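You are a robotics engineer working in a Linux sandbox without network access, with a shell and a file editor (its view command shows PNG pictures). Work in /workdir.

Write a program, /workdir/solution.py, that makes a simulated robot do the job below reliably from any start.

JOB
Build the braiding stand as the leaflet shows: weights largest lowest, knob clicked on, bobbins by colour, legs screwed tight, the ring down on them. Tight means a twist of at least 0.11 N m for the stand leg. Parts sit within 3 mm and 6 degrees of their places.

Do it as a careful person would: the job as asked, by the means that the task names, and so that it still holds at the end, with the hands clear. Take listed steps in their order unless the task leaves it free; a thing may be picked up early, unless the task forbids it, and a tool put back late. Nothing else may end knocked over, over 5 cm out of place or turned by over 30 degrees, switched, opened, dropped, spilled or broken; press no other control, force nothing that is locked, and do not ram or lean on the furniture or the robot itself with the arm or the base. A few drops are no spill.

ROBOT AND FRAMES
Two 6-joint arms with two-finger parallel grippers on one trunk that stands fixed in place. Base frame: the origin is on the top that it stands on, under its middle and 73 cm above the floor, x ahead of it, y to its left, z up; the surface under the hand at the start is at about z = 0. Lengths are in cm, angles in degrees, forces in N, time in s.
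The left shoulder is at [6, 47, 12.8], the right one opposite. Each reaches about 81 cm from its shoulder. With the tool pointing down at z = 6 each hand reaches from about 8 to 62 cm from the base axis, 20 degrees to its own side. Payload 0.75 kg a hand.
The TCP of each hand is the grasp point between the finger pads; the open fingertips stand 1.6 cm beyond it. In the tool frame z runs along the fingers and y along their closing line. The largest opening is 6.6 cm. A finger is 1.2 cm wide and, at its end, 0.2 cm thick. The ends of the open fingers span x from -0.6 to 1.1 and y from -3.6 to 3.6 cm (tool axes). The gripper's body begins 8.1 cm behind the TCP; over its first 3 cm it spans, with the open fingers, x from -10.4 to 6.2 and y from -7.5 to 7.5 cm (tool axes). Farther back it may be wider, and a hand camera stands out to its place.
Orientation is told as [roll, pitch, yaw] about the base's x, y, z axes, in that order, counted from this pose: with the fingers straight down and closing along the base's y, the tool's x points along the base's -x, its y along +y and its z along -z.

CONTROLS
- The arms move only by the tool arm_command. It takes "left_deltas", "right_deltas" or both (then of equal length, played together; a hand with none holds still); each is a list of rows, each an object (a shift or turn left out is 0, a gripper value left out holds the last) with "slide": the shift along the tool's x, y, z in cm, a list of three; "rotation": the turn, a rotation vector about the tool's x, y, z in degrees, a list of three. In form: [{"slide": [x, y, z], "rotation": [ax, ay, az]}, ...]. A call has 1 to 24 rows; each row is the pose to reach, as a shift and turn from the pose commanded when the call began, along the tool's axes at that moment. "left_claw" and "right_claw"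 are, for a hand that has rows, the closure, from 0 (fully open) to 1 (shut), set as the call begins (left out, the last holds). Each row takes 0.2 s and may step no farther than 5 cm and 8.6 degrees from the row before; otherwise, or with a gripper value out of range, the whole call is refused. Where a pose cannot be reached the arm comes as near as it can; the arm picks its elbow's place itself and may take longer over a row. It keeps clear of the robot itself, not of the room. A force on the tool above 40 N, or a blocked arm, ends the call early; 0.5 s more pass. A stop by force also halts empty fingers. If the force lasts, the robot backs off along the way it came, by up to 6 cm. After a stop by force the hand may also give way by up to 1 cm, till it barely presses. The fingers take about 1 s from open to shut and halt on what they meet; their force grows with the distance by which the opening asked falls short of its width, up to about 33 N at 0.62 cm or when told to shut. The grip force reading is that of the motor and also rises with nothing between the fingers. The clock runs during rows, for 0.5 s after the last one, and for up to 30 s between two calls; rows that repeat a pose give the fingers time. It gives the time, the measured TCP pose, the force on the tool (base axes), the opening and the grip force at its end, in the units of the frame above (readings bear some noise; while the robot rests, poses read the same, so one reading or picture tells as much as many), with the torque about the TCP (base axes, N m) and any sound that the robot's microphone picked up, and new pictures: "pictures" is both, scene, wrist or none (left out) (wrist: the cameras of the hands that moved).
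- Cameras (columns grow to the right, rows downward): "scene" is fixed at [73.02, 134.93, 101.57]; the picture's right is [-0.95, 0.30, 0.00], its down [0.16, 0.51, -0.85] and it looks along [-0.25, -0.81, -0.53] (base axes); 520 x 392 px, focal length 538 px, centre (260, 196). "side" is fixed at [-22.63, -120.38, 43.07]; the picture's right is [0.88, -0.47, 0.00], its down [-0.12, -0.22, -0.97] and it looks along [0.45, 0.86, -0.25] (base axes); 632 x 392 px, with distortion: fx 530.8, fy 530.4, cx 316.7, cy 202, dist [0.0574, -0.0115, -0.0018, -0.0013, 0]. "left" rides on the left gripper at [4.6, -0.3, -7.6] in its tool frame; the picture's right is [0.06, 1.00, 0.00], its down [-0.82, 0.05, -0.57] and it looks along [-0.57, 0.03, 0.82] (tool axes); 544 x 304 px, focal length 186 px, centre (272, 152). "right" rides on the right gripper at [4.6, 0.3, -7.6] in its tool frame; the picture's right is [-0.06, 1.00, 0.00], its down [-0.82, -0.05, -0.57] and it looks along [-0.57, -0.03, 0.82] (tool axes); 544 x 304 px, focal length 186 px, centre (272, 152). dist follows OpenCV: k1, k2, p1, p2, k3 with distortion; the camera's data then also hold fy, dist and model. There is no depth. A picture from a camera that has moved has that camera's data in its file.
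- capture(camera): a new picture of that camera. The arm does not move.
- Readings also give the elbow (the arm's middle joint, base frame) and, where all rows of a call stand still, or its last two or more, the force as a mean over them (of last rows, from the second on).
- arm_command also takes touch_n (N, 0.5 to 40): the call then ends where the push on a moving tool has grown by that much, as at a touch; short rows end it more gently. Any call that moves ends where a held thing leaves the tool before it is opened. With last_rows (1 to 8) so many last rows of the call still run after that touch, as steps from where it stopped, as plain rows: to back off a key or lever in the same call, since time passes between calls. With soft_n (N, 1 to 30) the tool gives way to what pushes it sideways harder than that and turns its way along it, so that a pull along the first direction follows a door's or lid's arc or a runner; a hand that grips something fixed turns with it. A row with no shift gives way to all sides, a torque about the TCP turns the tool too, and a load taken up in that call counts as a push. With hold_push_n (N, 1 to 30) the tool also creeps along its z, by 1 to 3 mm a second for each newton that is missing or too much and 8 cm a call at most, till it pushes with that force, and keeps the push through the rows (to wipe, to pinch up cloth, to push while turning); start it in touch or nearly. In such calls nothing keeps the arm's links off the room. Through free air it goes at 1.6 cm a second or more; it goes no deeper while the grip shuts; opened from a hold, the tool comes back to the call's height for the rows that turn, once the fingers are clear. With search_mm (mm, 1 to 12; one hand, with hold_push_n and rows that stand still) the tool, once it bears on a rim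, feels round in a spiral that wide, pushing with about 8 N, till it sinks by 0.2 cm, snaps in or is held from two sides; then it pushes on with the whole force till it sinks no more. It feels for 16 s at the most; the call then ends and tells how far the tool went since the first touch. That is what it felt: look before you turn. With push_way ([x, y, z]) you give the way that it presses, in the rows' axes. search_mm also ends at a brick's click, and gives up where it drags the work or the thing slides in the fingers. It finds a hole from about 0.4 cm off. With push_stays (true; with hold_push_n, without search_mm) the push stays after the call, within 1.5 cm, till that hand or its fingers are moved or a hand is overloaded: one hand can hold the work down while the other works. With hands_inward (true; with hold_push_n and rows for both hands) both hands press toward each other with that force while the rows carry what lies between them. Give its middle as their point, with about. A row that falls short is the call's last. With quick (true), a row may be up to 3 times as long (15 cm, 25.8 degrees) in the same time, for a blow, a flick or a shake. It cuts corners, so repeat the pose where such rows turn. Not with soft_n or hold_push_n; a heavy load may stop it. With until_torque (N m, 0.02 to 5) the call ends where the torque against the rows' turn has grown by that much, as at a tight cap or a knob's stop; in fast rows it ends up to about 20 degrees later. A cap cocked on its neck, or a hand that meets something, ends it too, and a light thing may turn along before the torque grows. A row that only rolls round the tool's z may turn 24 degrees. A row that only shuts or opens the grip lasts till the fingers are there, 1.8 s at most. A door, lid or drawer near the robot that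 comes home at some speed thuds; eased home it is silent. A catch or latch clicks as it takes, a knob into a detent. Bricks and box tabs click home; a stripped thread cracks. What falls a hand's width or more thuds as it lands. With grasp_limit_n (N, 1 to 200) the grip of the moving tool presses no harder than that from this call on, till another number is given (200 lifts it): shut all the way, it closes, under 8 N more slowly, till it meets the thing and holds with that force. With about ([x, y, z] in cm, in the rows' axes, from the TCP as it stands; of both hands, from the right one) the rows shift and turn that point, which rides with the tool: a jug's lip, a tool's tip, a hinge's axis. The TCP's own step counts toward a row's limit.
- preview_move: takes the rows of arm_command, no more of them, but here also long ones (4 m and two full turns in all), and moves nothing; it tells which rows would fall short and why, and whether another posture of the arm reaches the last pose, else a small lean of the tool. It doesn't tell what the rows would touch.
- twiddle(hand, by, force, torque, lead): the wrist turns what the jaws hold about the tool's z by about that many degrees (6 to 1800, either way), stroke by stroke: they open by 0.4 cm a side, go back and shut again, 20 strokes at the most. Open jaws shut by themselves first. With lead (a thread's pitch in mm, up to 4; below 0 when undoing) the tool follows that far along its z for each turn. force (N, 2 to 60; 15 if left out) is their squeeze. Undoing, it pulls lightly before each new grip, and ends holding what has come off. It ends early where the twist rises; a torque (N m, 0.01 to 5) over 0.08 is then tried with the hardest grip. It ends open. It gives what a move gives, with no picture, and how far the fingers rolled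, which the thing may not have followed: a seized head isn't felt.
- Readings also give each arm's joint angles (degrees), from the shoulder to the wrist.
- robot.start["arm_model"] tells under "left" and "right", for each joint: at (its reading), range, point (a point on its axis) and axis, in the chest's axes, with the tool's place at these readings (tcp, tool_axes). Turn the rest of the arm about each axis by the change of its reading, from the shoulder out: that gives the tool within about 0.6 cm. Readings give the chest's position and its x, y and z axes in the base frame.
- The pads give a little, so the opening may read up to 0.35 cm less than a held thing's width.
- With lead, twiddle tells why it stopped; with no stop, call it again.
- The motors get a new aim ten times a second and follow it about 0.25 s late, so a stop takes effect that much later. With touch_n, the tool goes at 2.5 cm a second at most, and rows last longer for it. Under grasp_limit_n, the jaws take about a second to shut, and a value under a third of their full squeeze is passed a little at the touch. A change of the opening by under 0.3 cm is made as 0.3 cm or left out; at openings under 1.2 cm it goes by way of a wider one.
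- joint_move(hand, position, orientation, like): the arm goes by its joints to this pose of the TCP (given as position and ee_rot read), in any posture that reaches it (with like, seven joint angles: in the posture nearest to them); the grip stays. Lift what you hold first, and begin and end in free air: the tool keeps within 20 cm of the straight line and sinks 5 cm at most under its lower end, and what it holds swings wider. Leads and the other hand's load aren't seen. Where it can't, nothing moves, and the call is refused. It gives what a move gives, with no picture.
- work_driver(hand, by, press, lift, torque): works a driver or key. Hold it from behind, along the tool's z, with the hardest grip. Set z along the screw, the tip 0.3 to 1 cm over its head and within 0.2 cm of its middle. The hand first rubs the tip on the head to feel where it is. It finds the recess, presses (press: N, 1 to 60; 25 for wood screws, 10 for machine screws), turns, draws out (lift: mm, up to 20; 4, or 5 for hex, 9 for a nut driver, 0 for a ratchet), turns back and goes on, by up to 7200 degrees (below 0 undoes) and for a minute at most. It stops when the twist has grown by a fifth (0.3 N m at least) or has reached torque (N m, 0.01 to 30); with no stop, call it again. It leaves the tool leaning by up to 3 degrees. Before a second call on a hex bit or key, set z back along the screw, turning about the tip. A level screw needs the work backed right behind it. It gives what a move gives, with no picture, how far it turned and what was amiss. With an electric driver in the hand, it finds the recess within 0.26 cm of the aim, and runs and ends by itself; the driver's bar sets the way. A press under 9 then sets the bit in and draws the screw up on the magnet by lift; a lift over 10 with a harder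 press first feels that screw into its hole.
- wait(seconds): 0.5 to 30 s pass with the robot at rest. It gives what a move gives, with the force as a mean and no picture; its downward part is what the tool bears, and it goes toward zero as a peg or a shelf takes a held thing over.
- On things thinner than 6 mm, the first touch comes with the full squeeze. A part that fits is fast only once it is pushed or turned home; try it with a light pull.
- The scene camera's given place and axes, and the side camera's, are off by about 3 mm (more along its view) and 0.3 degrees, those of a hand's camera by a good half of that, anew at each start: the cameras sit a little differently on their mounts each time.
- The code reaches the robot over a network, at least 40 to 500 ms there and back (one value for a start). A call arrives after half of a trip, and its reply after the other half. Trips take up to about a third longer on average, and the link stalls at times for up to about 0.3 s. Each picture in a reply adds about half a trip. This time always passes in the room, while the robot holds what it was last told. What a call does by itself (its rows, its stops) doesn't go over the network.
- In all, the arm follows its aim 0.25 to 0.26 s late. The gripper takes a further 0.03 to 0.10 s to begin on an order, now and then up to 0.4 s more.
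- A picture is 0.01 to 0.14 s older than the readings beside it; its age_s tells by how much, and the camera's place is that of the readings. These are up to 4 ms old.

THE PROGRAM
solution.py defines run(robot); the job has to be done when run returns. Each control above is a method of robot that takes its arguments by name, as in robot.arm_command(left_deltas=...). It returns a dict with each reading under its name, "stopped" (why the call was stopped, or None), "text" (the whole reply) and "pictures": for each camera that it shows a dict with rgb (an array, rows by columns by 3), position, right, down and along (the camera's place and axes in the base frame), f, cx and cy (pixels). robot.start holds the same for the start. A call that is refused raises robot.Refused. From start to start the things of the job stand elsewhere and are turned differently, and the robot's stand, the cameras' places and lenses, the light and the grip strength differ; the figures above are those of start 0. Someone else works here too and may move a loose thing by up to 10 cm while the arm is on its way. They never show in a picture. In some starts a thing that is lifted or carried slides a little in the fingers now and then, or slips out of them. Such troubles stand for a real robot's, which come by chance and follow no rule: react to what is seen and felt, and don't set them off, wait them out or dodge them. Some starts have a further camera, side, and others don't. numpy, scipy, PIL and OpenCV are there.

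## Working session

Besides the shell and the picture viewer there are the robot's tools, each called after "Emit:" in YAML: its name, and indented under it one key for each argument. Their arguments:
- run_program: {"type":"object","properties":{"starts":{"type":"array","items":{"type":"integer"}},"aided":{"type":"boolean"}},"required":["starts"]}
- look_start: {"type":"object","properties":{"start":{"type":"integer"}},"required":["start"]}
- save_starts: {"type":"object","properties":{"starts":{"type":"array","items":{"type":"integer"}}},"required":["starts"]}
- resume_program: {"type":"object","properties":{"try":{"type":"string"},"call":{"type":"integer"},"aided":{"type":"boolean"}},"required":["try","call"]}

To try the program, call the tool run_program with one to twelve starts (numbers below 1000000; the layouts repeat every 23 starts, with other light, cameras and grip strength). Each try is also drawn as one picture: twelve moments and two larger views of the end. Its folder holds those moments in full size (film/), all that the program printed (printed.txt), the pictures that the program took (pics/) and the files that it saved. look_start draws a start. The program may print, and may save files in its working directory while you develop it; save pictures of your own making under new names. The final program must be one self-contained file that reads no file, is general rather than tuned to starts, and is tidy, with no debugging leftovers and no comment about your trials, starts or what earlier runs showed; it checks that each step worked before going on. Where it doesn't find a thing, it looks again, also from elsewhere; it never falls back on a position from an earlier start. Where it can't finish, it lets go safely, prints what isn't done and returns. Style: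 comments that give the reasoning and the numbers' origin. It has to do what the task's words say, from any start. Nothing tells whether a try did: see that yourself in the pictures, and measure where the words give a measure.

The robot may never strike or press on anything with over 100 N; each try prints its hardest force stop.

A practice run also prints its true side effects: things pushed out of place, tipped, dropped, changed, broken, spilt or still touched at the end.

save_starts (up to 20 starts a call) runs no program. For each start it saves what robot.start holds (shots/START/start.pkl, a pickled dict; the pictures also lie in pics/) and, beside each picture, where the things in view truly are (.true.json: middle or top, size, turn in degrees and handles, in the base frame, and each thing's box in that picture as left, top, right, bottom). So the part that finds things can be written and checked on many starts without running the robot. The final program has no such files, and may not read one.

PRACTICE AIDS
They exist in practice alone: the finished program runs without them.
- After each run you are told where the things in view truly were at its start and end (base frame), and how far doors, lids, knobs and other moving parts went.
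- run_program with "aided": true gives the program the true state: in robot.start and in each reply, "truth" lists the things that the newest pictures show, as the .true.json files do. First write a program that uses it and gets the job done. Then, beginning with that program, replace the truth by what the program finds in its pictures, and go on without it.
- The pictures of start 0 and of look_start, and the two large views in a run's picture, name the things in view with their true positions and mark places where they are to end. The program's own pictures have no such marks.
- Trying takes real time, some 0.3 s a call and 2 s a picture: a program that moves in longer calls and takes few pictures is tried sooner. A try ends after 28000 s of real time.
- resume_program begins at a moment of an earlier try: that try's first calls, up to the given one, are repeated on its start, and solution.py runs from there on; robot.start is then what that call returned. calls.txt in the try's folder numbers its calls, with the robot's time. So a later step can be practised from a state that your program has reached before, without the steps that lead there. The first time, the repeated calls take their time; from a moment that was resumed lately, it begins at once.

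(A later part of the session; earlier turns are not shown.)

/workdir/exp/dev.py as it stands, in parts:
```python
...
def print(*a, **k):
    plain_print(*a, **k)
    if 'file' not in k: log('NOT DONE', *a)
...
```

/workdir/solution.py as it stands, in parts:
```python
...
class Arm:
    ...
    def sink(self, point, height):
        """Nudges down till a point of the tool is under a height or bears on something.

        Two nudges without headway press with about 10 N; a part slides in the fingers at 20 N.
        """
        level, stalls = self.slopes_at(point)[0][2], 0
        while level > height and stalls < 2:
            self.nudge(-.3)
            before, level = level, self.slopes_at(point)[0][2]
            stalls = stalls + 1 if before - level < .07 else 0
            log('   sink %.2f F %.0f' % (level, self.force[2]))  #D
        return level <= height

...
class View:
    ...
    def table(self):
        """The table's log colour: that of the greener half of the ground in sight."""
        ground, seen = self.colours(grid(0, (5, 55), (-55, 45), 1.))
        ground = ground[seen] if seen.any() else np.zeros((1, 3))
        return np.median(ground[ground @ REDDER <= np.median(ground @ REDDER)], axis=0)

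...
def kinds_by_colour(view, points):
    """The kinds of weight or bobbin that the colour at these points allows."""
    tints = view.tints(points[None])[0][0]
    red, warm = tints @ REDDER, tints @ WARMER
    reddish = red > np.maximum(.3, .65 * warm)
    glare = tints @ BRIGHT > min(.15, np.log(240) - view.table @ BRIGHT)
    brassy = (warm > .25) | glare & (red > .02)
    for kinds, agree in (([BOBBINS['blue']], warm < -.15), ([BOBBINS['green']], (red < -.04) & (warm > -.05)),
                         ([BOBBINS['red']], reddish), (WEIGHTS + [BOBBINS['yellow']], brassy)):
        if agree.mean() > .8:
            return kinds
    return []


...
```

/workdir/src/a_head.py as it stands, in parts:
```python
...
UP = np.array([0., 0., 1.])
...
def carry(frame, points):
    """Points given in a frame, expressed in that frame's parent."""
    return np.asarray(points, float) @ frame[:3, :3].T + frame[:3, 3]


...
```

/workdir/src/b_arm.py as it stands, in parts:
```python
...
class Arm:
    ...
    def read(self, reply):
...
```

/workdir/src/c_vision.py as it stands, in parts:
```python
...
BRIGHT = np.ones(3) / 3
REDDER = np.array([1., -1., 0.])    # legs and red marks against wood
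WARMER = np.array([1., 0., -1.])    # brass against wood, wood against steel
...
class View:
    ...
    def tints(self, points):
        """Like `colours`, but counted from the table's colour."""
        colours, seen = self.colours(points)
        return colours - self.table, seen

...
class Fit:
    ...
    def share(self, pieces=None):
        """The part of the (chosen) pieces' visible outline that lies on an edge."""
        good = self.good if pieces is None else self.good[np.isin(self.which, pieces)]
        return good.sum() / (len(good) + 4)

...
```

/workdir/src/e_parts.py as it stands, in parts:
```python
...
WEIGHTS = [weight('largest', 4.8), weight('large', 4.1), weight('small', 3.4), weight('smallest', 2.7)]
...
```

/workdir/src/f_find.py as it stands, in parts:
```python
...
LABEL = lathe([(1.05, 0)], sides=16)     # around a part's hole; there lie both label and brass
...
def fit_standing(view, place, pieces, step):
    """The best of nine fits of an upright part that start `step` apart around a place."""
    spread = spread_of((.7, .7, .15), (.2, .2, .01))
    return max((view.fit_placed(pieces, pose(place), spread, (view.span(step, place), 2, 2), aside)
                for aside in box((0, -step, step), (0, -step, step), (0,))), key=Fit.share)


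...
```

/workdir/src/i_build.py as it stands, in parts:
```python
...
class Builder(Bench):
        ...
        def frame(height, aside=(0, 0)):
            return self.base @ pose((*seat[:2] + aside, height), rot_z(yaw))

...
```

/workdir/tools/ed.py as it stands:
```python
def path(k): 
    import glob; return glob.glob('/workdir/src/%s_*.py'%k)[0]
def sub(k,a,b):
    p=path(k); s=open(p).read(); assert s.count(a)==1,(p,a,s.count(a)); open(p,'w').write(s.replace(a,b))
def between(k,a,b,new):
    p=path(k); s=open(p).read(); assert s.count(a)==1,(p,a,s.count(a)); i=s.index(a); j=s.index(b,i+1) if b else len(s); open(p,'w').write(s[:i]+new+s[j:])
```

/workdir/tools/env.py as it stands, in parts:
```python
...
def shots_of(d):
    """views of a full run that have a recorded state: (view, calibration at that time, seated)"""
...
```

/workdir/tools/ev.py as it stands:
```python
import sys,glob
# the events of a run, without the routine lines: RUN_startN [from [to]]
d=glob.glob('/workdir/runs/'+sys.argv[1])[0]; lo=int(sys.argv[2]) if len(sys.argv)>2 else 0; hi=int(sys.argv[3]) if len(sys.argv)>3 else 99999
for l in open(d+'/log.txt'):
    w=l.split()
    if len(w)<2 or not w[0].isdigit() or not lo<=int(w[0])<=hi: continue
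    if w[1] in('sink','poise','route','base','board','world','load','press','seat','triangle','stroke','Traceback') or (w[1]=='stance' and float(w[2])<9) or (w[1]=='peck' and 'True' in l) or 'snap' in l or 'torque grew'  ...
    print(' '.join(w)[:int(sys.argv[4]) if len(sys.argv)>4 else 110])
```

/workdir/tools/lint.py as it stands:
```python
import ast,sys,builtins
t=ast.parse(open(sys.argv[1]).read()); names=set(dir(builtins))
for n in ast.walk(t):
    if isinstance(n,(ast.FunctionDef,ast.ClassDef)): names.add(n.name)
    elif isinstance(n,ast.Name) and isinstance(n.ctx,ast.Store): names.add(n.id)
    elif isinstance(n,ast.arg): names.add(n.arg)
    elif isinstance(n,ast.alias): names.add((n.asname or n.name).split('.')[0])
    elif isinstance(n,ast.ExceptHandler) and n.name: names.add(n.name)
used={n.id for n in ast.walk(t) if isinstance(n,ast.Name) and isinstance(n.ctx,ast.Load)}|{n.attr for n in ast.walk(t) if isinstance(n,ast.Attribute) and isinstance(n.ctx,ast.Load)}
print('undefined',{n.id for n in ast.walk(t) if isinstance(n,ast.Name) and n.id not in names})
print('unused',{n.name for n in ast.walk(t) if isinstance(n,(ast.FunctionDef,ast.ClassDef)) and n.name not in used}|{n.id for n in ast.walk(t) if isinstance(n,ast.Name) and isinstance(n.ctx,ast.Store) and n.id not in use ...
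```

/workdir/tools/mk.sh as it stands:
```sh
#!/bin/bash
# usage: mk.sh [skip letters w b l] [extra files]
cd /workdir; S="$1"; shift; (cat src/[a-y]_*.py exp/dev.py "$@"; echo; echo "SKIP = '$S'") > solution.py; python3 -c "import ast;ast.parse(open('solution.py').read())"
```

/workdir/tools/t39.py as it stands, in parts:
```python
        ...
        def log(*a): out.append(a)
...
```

View /workdir/runs/029_start11/film.png

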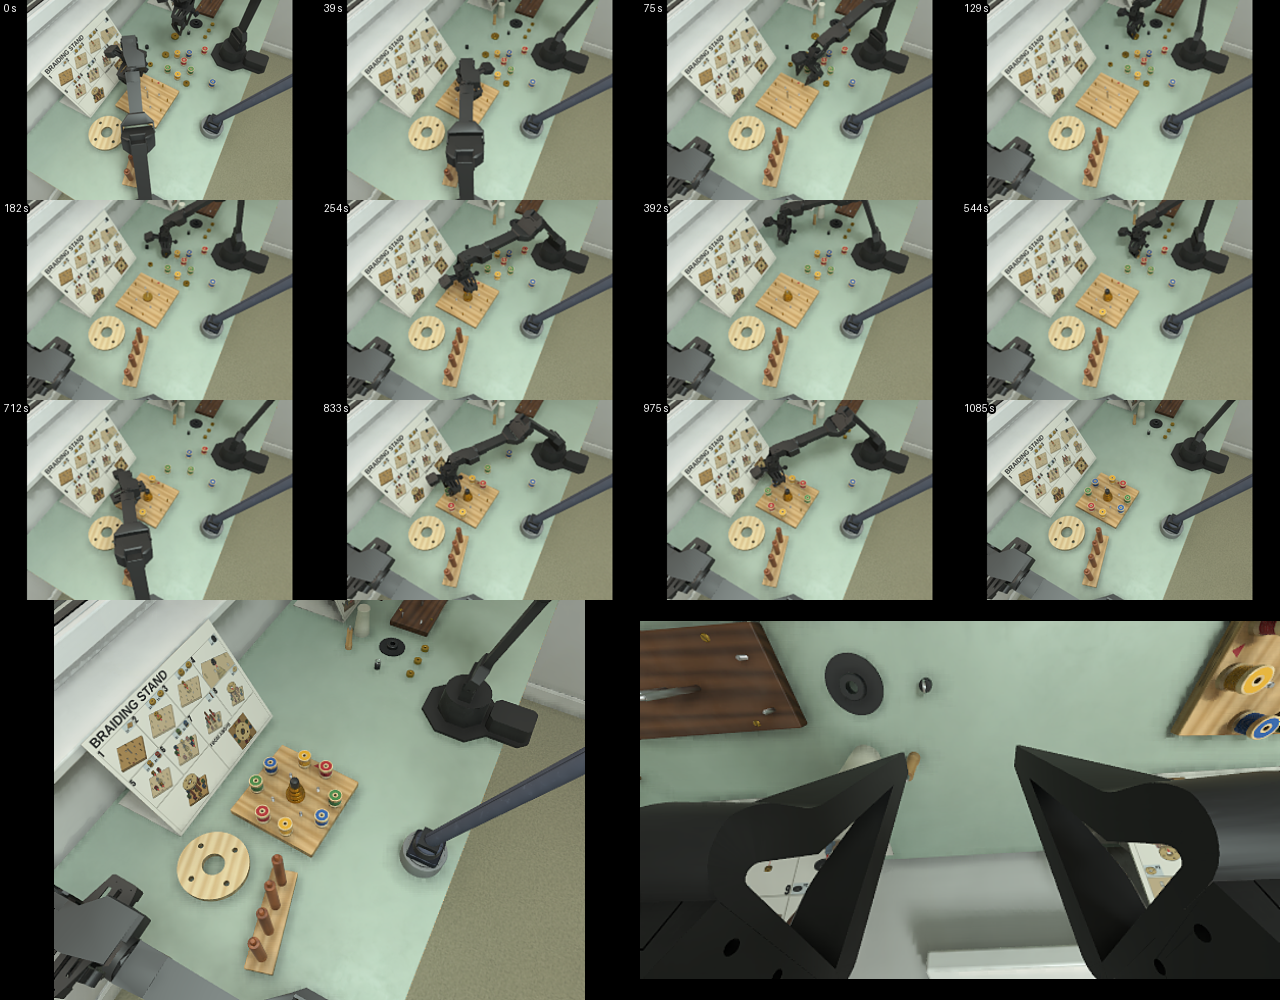

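```bash
cd /workdir && python3 tools/ev.py 029_start13 440 620 150; echo; python3 tools/ev.py 029_start13 70 135 150; echo; python3 tools/ev.py 029_start22 560 640 150
```

```text
441 close green bobbin 0.83 299 [ 11.32 -17.67 0.16] 0
441 close green bobbin 0.75 267 [ 11.34 -17.76 -0.02] 0
450 grip 3.03 [-0.31 0. -0.3 -0. -0.72 -0. ]
468 INSTALL green bobbin [9.21 3.1 2.2 ]
478 stray [28.97 10.16 2. ] 0.59 239 91
478 move inf relay 37.1 [28.97 10.16 2. ] 90
522 stray [28.87 10.11 2.03] 0.58 203 90
522 move inf relay 36.9 [28.87 10.11 2.03] 90
522 left lean 90 [-58.23 22.3 95.91 2.1 60.99 -66.08] [-46.29 6.41 125.09 2.1 47.64 40.7 ]
525 close green bobbin 0.51 232 [28.93 10.06 2.06] 90
534 grip 3.54 [ 0.05 0. -0.3 0. -0.4 0. ]
548 move inf relay 14.6 [27.72 24.26 0.09] 90
548 left lean 77 [-39.34 10.31 120.58 -10.41 56.59 -49.79] [-12.43 8.62 143.45 -54.32 63.54 147.39]
551 close green bobbin 0.80 207 [27.64 24.21 -0.24] 90
558 grip 2.79 [-0. 0. -0.05 0. -0.18 0. ]
570 ** stopped: stopped in row 4 (left hand): the force on the tool passed its limit at 40 N (the readings are from after the stop); the commanded pos
570 FAILURE the left arm was stopped: stopped in row 4 (left hand): the force on the tool passed its limit at 40 N (the readings are from after the st
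586 move 0.6 relay 0.6 [21.61 28.84 0. ] 0
586 left lean 8 [-46.06 -11.92 145.23 -4.09 39.21 31.32] [-56.22 43.15 57.5 1.61 70.64 0.5 ]
589 close green bobbin 0.96 329 [21.62 29.65 0.01] 0
589 close green bobbin 0.24 80 [21.66 29.15 -0.17] 0
597 grip 2.96 [-0.13 0. -0.22 -0. -0.45 -0. ]
619 INSTALL blue bobbin [-9.21 3.1 2.2 ]
619 move inf relay 3.1 [ 32.98 -20.69 0.12] 0
619 right lean 0 [ 44.31 14.13 110.59 1.76 51.32 -0.66] [77.49 27.77 88.54 1.76 59.73 2.53]

73 grip 4.59 [ 0.01 0. -0.01 -0. -0.65 -0. ]
94 INSTALL large weight [0. 0. 3.4]
94 move 5.1 relay 5.1 [ 5.87 -23.76 0.06] 0
94 right lean 22 [108. -12.82 151.85 -33.49 31.77 91.3 ] [63.35 44.25 57.2 0.38 52.65 3.9 ]
98 close large weight 0.97 225 [ 5.7 -23.91 0.07] 0
98 close large weight 0.34 75 [ 14.14 -30.35 0.01] 0
98 close large weight 0.25 59 [ 11.71 -29.72 -0.16] 0
111 stray [ 5.89 -23.99 0.07] 0.92 383 1
111 stray [10.65 1.67 -0.04] 0.56 109 90
111 stray [13.09 14.23 0.03] 0.59 53 90
111 stray [24.85 -4.51 0.68] 0.80 112 59
111 move 11.4 relay 14.6 [24.85 -4.51 0.68] 59
111 left lean 20 [-63.33 25.61 101.01 -42.8 23.83 61.21] [-58.06 42.05 61.19 12.41 93.12 27.79]
115 move 5.1 relay 5.1 [ 5.79 -24. 0.15] 0
115 right lean 22 [ 72.95 -13.65 152.39 36.85 31.75 -89.97] [63.35 44.25 57.2 0.38 52.65 3.9 ]
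121 close large weight 0.94 201 [ 5.7 -24.05 -0.07] 0
121 close large weight 0.94 202 [ 5.71 -24.06 -0.06] 0
121 close yellow bobbin 0.41 169 [ 6.66 -25.07 -0.18] 0
121 close small weight 0.39 71 [ 5.79 -23.76 0.05] 0
121 close small weight 0.26 52 [ 6.57 -24.81 -0.09] 0
121 close yellow bobbin 0.17 66 [ 7.18 -25.48 0.06] 0
121 close smallest weight 0.22 37 [ 6.72 -24.53 0.06] 0
121 close large weight 0.12 27 [ 6.88 -24.93 0. ] 0
128 grip 3.98 [ 0.05 0. 0.13 -0. 0.13 0. ]

560 grip 2.98 [ 0.11 0. 0.11 -0. 0.5 -0. ]
563 DROP red bobbin 0.78 [25.4 2.2 11.73]
563 FAILURE dropped on purpose
572 landed 0.07 [ 0.02 -0.02 0.03 0.07 -0.67 -0.02]
584 stray [25.35 -7.75 2. ] 0.69 269 90
584 stray [25.35 -7.74 2.01] 0.69 218 90
584 move inf relay 25.7 [25.35 -7.75 2. ] 90
584 right lean 70 [ 56.51 16.58 108.46 20.04 47.58 117.04] [ 92.55 26.57 111. -80.18 48.79 125.38]
588 close red bobbin 0.70 331 [25.37 -7.84 1.82] 90
595 grip 2.75 [-0.07 0. 0.07 0. 0.41 0. ]
603 FAILURE the right arm fell short of a pose
618 move 0.2 relay 0.2 [17.52 -1. 0. ] 0
618 left lean 0 [-76.03 33.27 79.06 -3.82 67.78 -14.34] [-65.8 29.93 80.39 -3.82 69.78 9.67]
623 close red bobbin 0.92 284 [17.33 -1.28 0.1 ] 0
623 close red bobbin 0.92 283 [17.33 -1.28 0.1 ] 0
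630 grip 2.98 [-0.15 0. -0.15 -0. -1.23 -0. ]
```

```bash
cd /workdir && awk '$1>=470 && $1<=500' runs/029_start9/log.txt | grep -v 'sink\|poise' | cut -c1-150; echo; python3 tools/ev.py 029_start9 75 210 130
```

```text
 470  peck [-0. -0.] True [-0.14 -0.02 -0.8 ]
 475   load 0.88 265 [-0.04  0.01 -0.   -0.21 -0.65  0.  ] 3.0
 475   base 0.87 181 [-0.01  0.02  0.01  0.04  0.1  -0.  ]
 475  seat [-0.23 -0.01  0.26] 
 478 INSTALL green bobbin [9.21 3.1  2.2 ]
 478  move 0.1 relay 0.1 [  9.11 -18.2   -0.05] 0
 478   right lean 0 [ 83.58   0.65 130.82   0.2   48.93   7.06] [57.62 31.87 77.59  0.2  70.93 -4.06]
 478   route 0.1 1
 481   close green bobbin 0.91 283 [  9.15 -18.17   0.08] 0
 481   close green bobbin 0.91 281 [  9.15 -18.17   0.08] 0
 487  grip 2.81 [-0.02  0.   -0.01 -0.   -0.95 -0.  ]
 488   stance 0.2 best 0.2
 488   route 0.0 1
 490   load 0.82 236 [-0.03 -0.03 -0.31  0.06  0.71 -0.  ] 2.77
 490   base 0.45 87 [ 0.04  0.04 -0.04  0.02 -0.02  0.07]
 490   stance 0.6 best 0.6
 492   load 0.80 231 [ 0.01 -0.01 -0.02  0.22  0.1   0.  ] 2.77
 492   base 0.46 93 [ 0.03  0.06 -0.04  0.02 -0.01  0.06]
 492 FAILURE the base is not where it was
 493   route 0.0 1
 495 board [29.  4.  0.] 0.64
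 495   base 0.94 141 [ 0.15  0.04  0.08  0.01  0.12 -0.11]
 495   stance 0.6 best 0.6
 495   route 0.0 1
 497   load 0.81 233 [ 0.01  0.01 -0.3  -0.17  0.46  0.  ] 2.77
 497   base 0.80 153 [ 0.03  0.07  0.05  0.06 -0.05  0.09]
 497   stance 1.3 best 1.3
 499   load 0.82 235 [ 0.01 -0.01 -0.01  0.23  0.04 -0.  ] 2.77
 499   base 0.79 158 [ 0.04  0.04  0.02  0.02 -0.01  0.03]
 499   stance 1.4 best 1.4

95 INSTALL large weight [0. 0. 3.4]
95 move 3.1 relay 3.1 [ 42.37 -14.98 0.11] 0
95 right lean 8 [41.86 28.08 91.18 -1.95 53.41 11.26] [ 64.93 39.84 63.46 1.57 69.28 -12.05]
98 close large weight 0.25 39 [39.01 -6.76 0.01] 0
98 close large weight 0.03 6 [ 42.12 -15.29 0.09] 0
111 move 3.0 relay 3.0 [ 39.8 -24.7 0.14] 0
111 right lean 8 [ 33.46 15.5 112.09 -0.59 44.94 2.19] [ 64.93 39.84 63.46 1.57 69.28 -12.05]
114 close large weight 0.96 208 [ 39.81 -24.72 0.2 ] 0
114 close large weight 0.96 208 [ 39.81 -24.72 0.19] 0
114 close yellow bobbin 0.53 209 [ 38.87 -25.21 -0.1 ] 0
114 close small weight 0.35 64 [ 40.1 -24.96 0.16] 0
122 grip 3.92 [-0.22 0. -0.33 -0. -1.19 0. ]
125 DROP large weight 0.44 [35.68 -4.18 10.91]
125 FAILURE dropped on purpose
191 move 5.4 relay 5.4 [ 38.8 -10.7 0.02] 0
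191 right lean 8 [ 46.92 28.93 89.85 2.35 53.91 -16.01] [ 65.02 39.93 63.29 1.59 69.35 -12.15]
194 close large weight 0.90 211 [ 38.81 -10.7 0.13] 0
194 close large weight 0.90 211 [ 38.81 -10.7 0.13] 0
194 close small weight 0.55 108 [ 38.49 -10.4 -0.05] 0
194 close yellow bobbin 0.39 174 [ 38.39 -11.81 0.08] 0
194 close large weight 0.52 47 [49.03 -6.64 -0.05] 0
203 grip 3.96 [-0.25 0. -0.34 -0. -0.75 0. ]
```

```bash
cd /workdir && awk '$1>=558 && $1<=586' runs/029_start13/log.txt | cut -c1-250; ls runs/029_start13/s05[56]* runs/029_start13/s009* runs/029_start9/s049*; python3 - <<'EOF'
import cv2,numpy as np,glob
fs=sorted(glob.glob('runs/029_start13/s056*'))[:2]+glob.glob('runs/029_start13/s0098*')+glob.glob('runs/029_start9/s0492*')
ims=[cv2.resize(cv2.imread(f),None,fx=.75,fy=.75,interpolation=cv2.INTER_AREA) for f in fs]
print(fs)
while len(ims)%2: ims.append(np.zeros_like(ims[0]))
cv2.imwrite('view/a.png',np.vstack([np.hstack(ims[i:i+2]) for i in range(0,len(ims),2)]))
EOF
```

```text
 558  grip 2.79 [-0.    0.   -0.05  0.   -0.18  0.  ]
 559   route 0.0 1
 562   load 0.62 75 [-0.4  -0.02  0.32  0.02  3.3   0.  ] 2.79
 562   base 0.85 182 [ 0.08 -0.11 -0.13  0.07  0.07 -0.32]
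 562   route 0.0 1
 564   load 0.60 72 [-0.04 -0.    0.1   0.01  0.23  0.  ] 2.79
 564   base 0.52 80 [ 0.    0.02  0.01  0.01 -0.01 -0.02]
 565    sink 0.90 F 3
 566    sink 0.80 F 12
 567    sink 0.68 F 15
 568    sink 0.59 F 22
 569    sink 0.54 F 30
 570 ** stopped: stopped in row 4 (left hand): the force on the tool passed its limit at 40 N (the readings are from after the stop); the commanded pose is now the measured one heard: None
 570 FAILURE the left arm was stopped: stopped in row 4 (left hand): the force on the tool passed its limit at 40 N (the readings are from after the stop); the commanded pose is now the measured one
 572   route 0.0 1
 574 board [34.5  9.   0. ] 0.63
 574   base 0.94 149 [ 0.18 -0.02 -0.04 -0.02  0.09 -0.13]
 574   route 0.0 1
 576   load 0.60 72 [-0.    0.04 -0.07 -0.05  2.79 -0.  ] 2.79
 576   base 0.81 164 [-0.11 -0.    0.11  0.02  0.05 -0.03]
 576   route 0.0 1
 578   load 0.64 76 [-0.04  0.06  0.07 -0.16 -0.19 -0.  ] 2.79
 578   base 0.57 71 [-0.02  0.02  0.04  0.03 -0.06  0.04]
 579    sink 0.77 F 4
 580    sink 0.74 F 18
 581    sink 0.54 F 22
 582    sink 0.54 F 26
 583    sink 0.49 F 38
 586  move 0.6 relay 0.6 [21.61 28.84  0.  ] 0
 586   left lean 8 [-46.06 -11.92 145.23  -4.09  39.21  31.32] [-56.22  43.15  57.5    1.61  70.64   0.5 ]
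 586   route 0.9 4
runs/029_start13/s0091_load.jpg
runs/029_start13/s0098_pre.jpg
runs/029_start13/s0551_pre.jpg
runs/029_start13/s0562_load.jpg
runs/029_start13/s0564_load.jpg
runs/029_start9/s0490_load.jpg
runs/029_start9/s0492_load.jpg
runs/029_start9/s0497_load.jpg
runs/029_start9/s0499_load.jpg
['runs/029_start13/s0562_load.jpg', 'runs/029_start13/s0564_load.jpg', 'runs/029_start13/s0098_pre.jpg', 'runs/029_start9/s0492_load.jpg']
```

View /workdir/view/a.png

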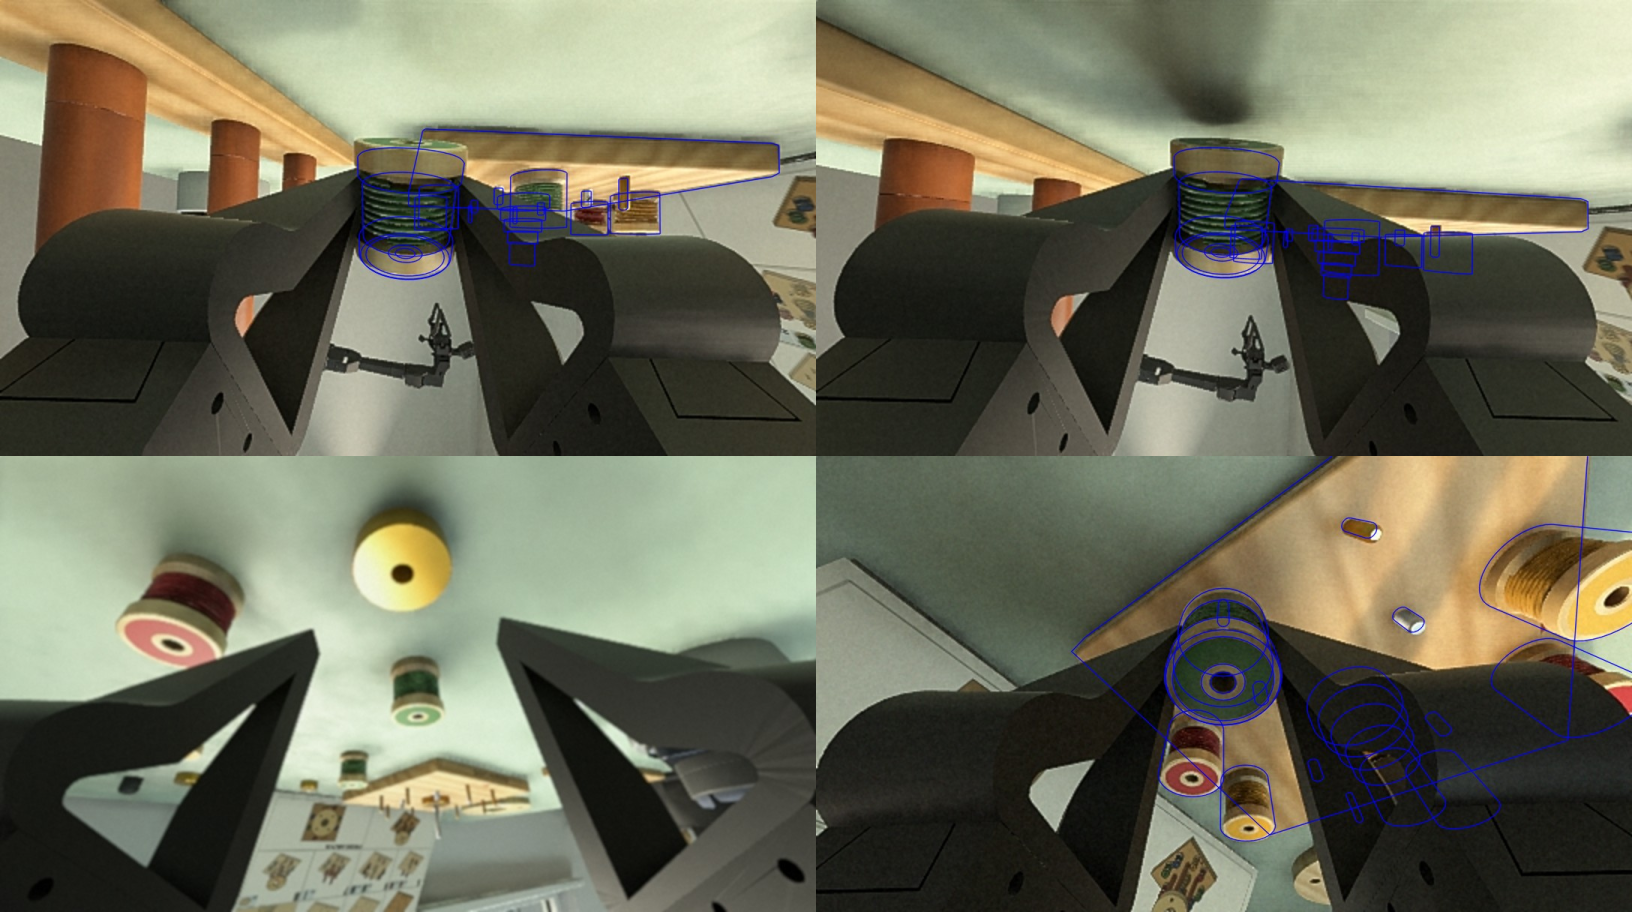

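```bash
cd /workdir && cat tools/env.py | head -60; cat tools/t39.py | head -40; python3 - <<'EOF'
import glob,re,numpy as np
res={}
for d in glob.glob('/workdir/runs/02[5689]_*'):
    L=[l.split() for l in open(d+'/log.txt')]
    cur=[];kind=''
    for w in L:
        if len(w)<2: continue
        if w[1]=='INSTALL': kind=w[2] if w[2] in('knob','leg','ring') else w[3]
        if w[1]=='sink': cur.append((float(w[2]),float(w[4])))
        elif cur and w[1]!='**':
            tag=w[1]+('T' if w[1]=='peck' and 'True' in w else '')
            res.setdefault((kind,tag),[]).append(max(f for _,f in cur)); cur=[]
for k,v in sorted(res.items()): print(k,len(v),np.percentile(v,[5,50,90,99,100]))
EOF
```

```text
import sys,glob,time; sys.path[:0]=['/workdir/tools']
from sheet import *
_last=last; tile=grid
for f in sorted(glob.glob('/workdir/src/[a-y]_*.py')): exec(compile(open(f).read(),f,'exec'))
def log(*a): pass
def shot(*a,**k): pass
def show_world(*a): pass
np.set_printoptions(precision=2,suppress=True,linewidth=200)
def draw(v,frame,pieces,s=2,o=None,col=(0,0,255)):
    o=up(v.rgb,s) if o is None else o
    for p in pieces:
        c=carry(frame,in_front(frame,p.corners))
        if len(c)<3: continue
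        h=cv2.convexHull(v.pixels(c).astype(np.float32))
        cv2.polylines(o,[(((h+.5)*s-.5).clip(-3e4,3e4)*16).astype(np.int32)],True,col,1,cv2.LINE_AA,4)
    return o
class Stub:
    def __init__(s,start): s.start=start
def views_of(d):
    """(index, picture, last readings) of every capture in a recorded run"""
    r=rec(d); arms={k:Arm(Stub(r['start']),k) for k in ('left','right')}; out=[]
    for i,(n,kw,rp) in enumerate(r['calls']):
        if n=='capture' and kw['camera'] in arms:
            a=arms[kw['camera']]; p=dict(pic(rp)); p['rgb']=cv2.imdecode(p['rgb'],1)
            a.q=a.refined(a.q,camera_pose(p)@inverse(a.mount)); v=View(p,a); v.i=i; v.truth=rp.get('truth'); out.append(v)
        elif 'left_position' in rp:
            for a in arms.values(): a.read(rp)
    return r,arms,out
def survey(d):
    r,arms,vs=views_of(d); C=Calibration([arms['left'],arms['right']]); tags={i:t for t,i in r['tags'] if t!='state'}
    C.state[:]=r['tags'][-1][1]
    for v in vs: v.tag=tags.get(v.i,'cal')
    return r,C,vs

KINDS={k.name:k for k in WEIGHTS+[KNOB,LEG,RING]+list(BOBBINS.values())}
def shots_of(d):
    """views of a full run that have a recorded state: (view, calibration at that time, seated)"""
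    r=rec(d); arms={k:Arm(Stub(r['start']),k) for k in ('left','right')}; C=Calibration([arms['left'],arms['right']]); tags={int(f.split('/')[-1][1:5]):f.split('_')[-1][:-4] for f in glob.glob(d+'/s[0-9]*.jpg')}
    for i,(n,kw,rp) in enumerate(r['calls']):
        if n=='capture' and i+1 in r['states']:
            st=r['states'][i+1]; C.state[:]=st['state']; C.spread=st['spread'].copy(); a=arms[kw['camera']]; p=dict(pic(rp)); p['rgb']=cv2.imdecode(p['rgb'],1)
            a.load=KINDS.get(st['load']); a.held=st['held']
            a.q=a.refined(a.q,camera_pose(p)@inverse(a.mount)); v=View(p,a); v.i=i+1; v.tag=tags.get(i+1); yield v,C,[(KINDS[k],x) for k,x in st['seated']]
        elif 'left_position' in rp:
            for a in arms.values(): a.read(rp)
exec(open('/workdir/tools/env.py').read())
# replay measure_hold, chained within one grip; compare with the recorded result
B=Builder.__new__(Builder); n=0; T=0
for d in sorted(sum([glob.glob('runs/%s*'%a) for a in sys.argv[1:]],[])):
    L=[l for l in open(d+'/log.txt').read().split('\n') if len(l.split())>1 and l.split()[0].isdigit()]
    grips=[int(l.split()[0]) for l in L if l.split()[1]=='grip']; first={}
    for l in L:
        if l.split()[1]=='load': first.setdefault(int(l.split()[0]),[]).append(np.array([float(x) for x in l.split('[')[1].split(']')[0].split()]))
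    last=None
    for v,C,se in shots_of(d):
        if v.tag!='load': continue
        g=max(x for x in grips if x<=v.i); old=v.arm.held.copy()
        if g!=last:
            c=first[v.i][-1]; held=pose(old[:3,3]-c[:3],turn(-c[3:])@old[:3,:3])
        last=g; v.arm.held=held; out=[]
        def log(*a): out.append(a)
        t=time.time(); B.measure_hold(v); T+=time.time()-t; n+=1; step=difference(v.arm.held,held); held=v.arm.held
        e=difference(held,old)
        if norm(e[:3])>.12 or norm(step[:3])>.25: print(d[-2:],v.i,v.arm.load.name,out[0][0],'step',step[[0,2,4]],'vs old',e[[0,2,4]])
print(n,T/n)
('', 'grip') 92 [-1.    2.    3.    3.09  4.  ]
('bobbin', 'FAILURE') 2 [ 2.45 15.5  27.1  29.71 30.  ]
('bobbin', 'grip') 177 [ 0.   2.   3.  13.2 18. ]
('bobbin', 'load') 121 [ 0.   4.   7.  13.8 18. ]
('bobbin', 'move') 20 [ 8.   11.5  19.7  35.72 38.  ]
('bobbin', 'peck') 34 [ 3.    6.   12.7  16.34 17.  ]
('bobbin', 'peckT') 130 [0.   2.   3.1  5.42 8.  ]
('knob', 'grip') 29 [0.4 2.  4.2 5.  5. ]
('knob', 'move') 4 [11.15 12.5  14.4  14.94 15.  ]
('knob', 'peck') 6 [ 3.    7.   11.5  13.75 14.  ]
('knob', 'peckT') 20 [0.9 2.  4.2 6.  6. ]
('knob', 'press') 20 [ 6.85  8.   11.1  12.   12.  ]
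('leg', 'grip') 32 [-1.  1.  2.  3.  3.]
('leg', 'load') 33 [ 4.  8. 14. 15. 15.]
('leg', 'peck') 38 [ 2.85  6.   11.3  14.89 16.  ]
('leg', 'peckT') 33 [-0.4  2.   3.   5.   5. ]
('ring', 'grip') 8 [1. 2. 2. 2. 2.]
('ring', 'load') 8 [ 1.   10.   16.6  17.86 18.  ]
('ring', 'peck') 1 [4. 4. 4. 4. 4.]
('ring', 'peckT') 8 [-2.65 -0.5   1.    1.    1.  ]
('ring', 'press') 8 [ 4.35  9.5  12.6  13.86 14.  ]
('ring', 'push') 1 [18. 18. 18. 18. 18.]
('weight', 'grip') 106 [1.   2.   3.   3.95 8.  ]
('weight', 'load') 74 [ 0.    3.    9.7  13.08 16.  ]
('weight', 'move') 1 [11. 11. 11. 11. 11.]
('weight', 'peckT') 86 [-1.   1.   2.   3.6  7. ]
```

```bash
cd /workdir && cat > tools/t43.py <<'EOF'
exec(open('/workdir/tools/env.py').read())
for v,C,se in shots_of('runs/029_start13'):
    if v.i==98:
        f=fit_standing(v,np.array([5.7,-23.91,.07]),WEIGHTS[1].pieces,.25); print(f.share(),f.frame[:3,3])
        pts=carry(f.frame,LABEL+1.2*UP); t=v.tints(pts[None])[0][0]
        print(np.c_[t@REDDER,t@WARMER,t@BRIGHT,np.exp(t+v.table)-10], np.exp(v.table)-10)
EOF
python3 tools/t43.py
```

```text
0.9698275862068966 [  5.7  -23.91   0.07]
[[  0.06   0.14   0.11 239.05 243.06 189.98]
 [  0.06   0.24   0.08 239.41 243.46 171.88]
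 [  0.08   0.39   0.02 239.94 237.06 145.94]
 [  0.13   0.56  -0.05 240.47 226.53 122.06]
 [  0.19   0.76  -0.14 237.28 210.46  97.34]
 [  0.23   0.92  -0.25 228.21 192.84  77.82]
 [  0.25   0.96  -0.33 214.25 177.19  69.06]
 [  0.26   0.97  -0.36 208.12 171.52  66.18]
 [  0.25   0.98  -0.34 213.34 177.12  67.78]
 [  0.24   0.95  -0.28 223.72 187.87  73.45]
 [  0.19   0.76  -0.14 238.15 210.63  97.19]
 [  0.11   0.51  -0.03 239.   230.78 128.45]
 [  0.06   0.28   0.07 241.19 244.32 165.67]
 [  0.05   0.14   0.12 239.9  244.34 190.15]
 [  0.06   0.08   0.13 239.53 243.03 203.6 ]
 [  0.06   0.09   0.14 240.24 244.11 202.32]] [198.49 213.95 182.84]
```

```bash
cd /workdir && python3 - <<'EOF'
exec(open('tools/ed.py').read())
sub('b',"""            stalls = stalls + 1 if before - level < .07 else 0
""","""            stalls = 2 if self.force[2] > 20 else stalls + 1 if before - level < .07 else 0
""")
sub('f',"""    glare = tints @ BRIGHT > min(.15, np.log(240) - view.table @ BRIGHT)
""","""    glare = (tints @ BRIGHT > .15) | (tints[:, 0] + view.table[0] > np.log(235))
""")
EOF
tools/mk.sh '' && python3 tools/lint.py solution.py
```

```text
undefined set()
unused {'_', '__getattr__'}
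```

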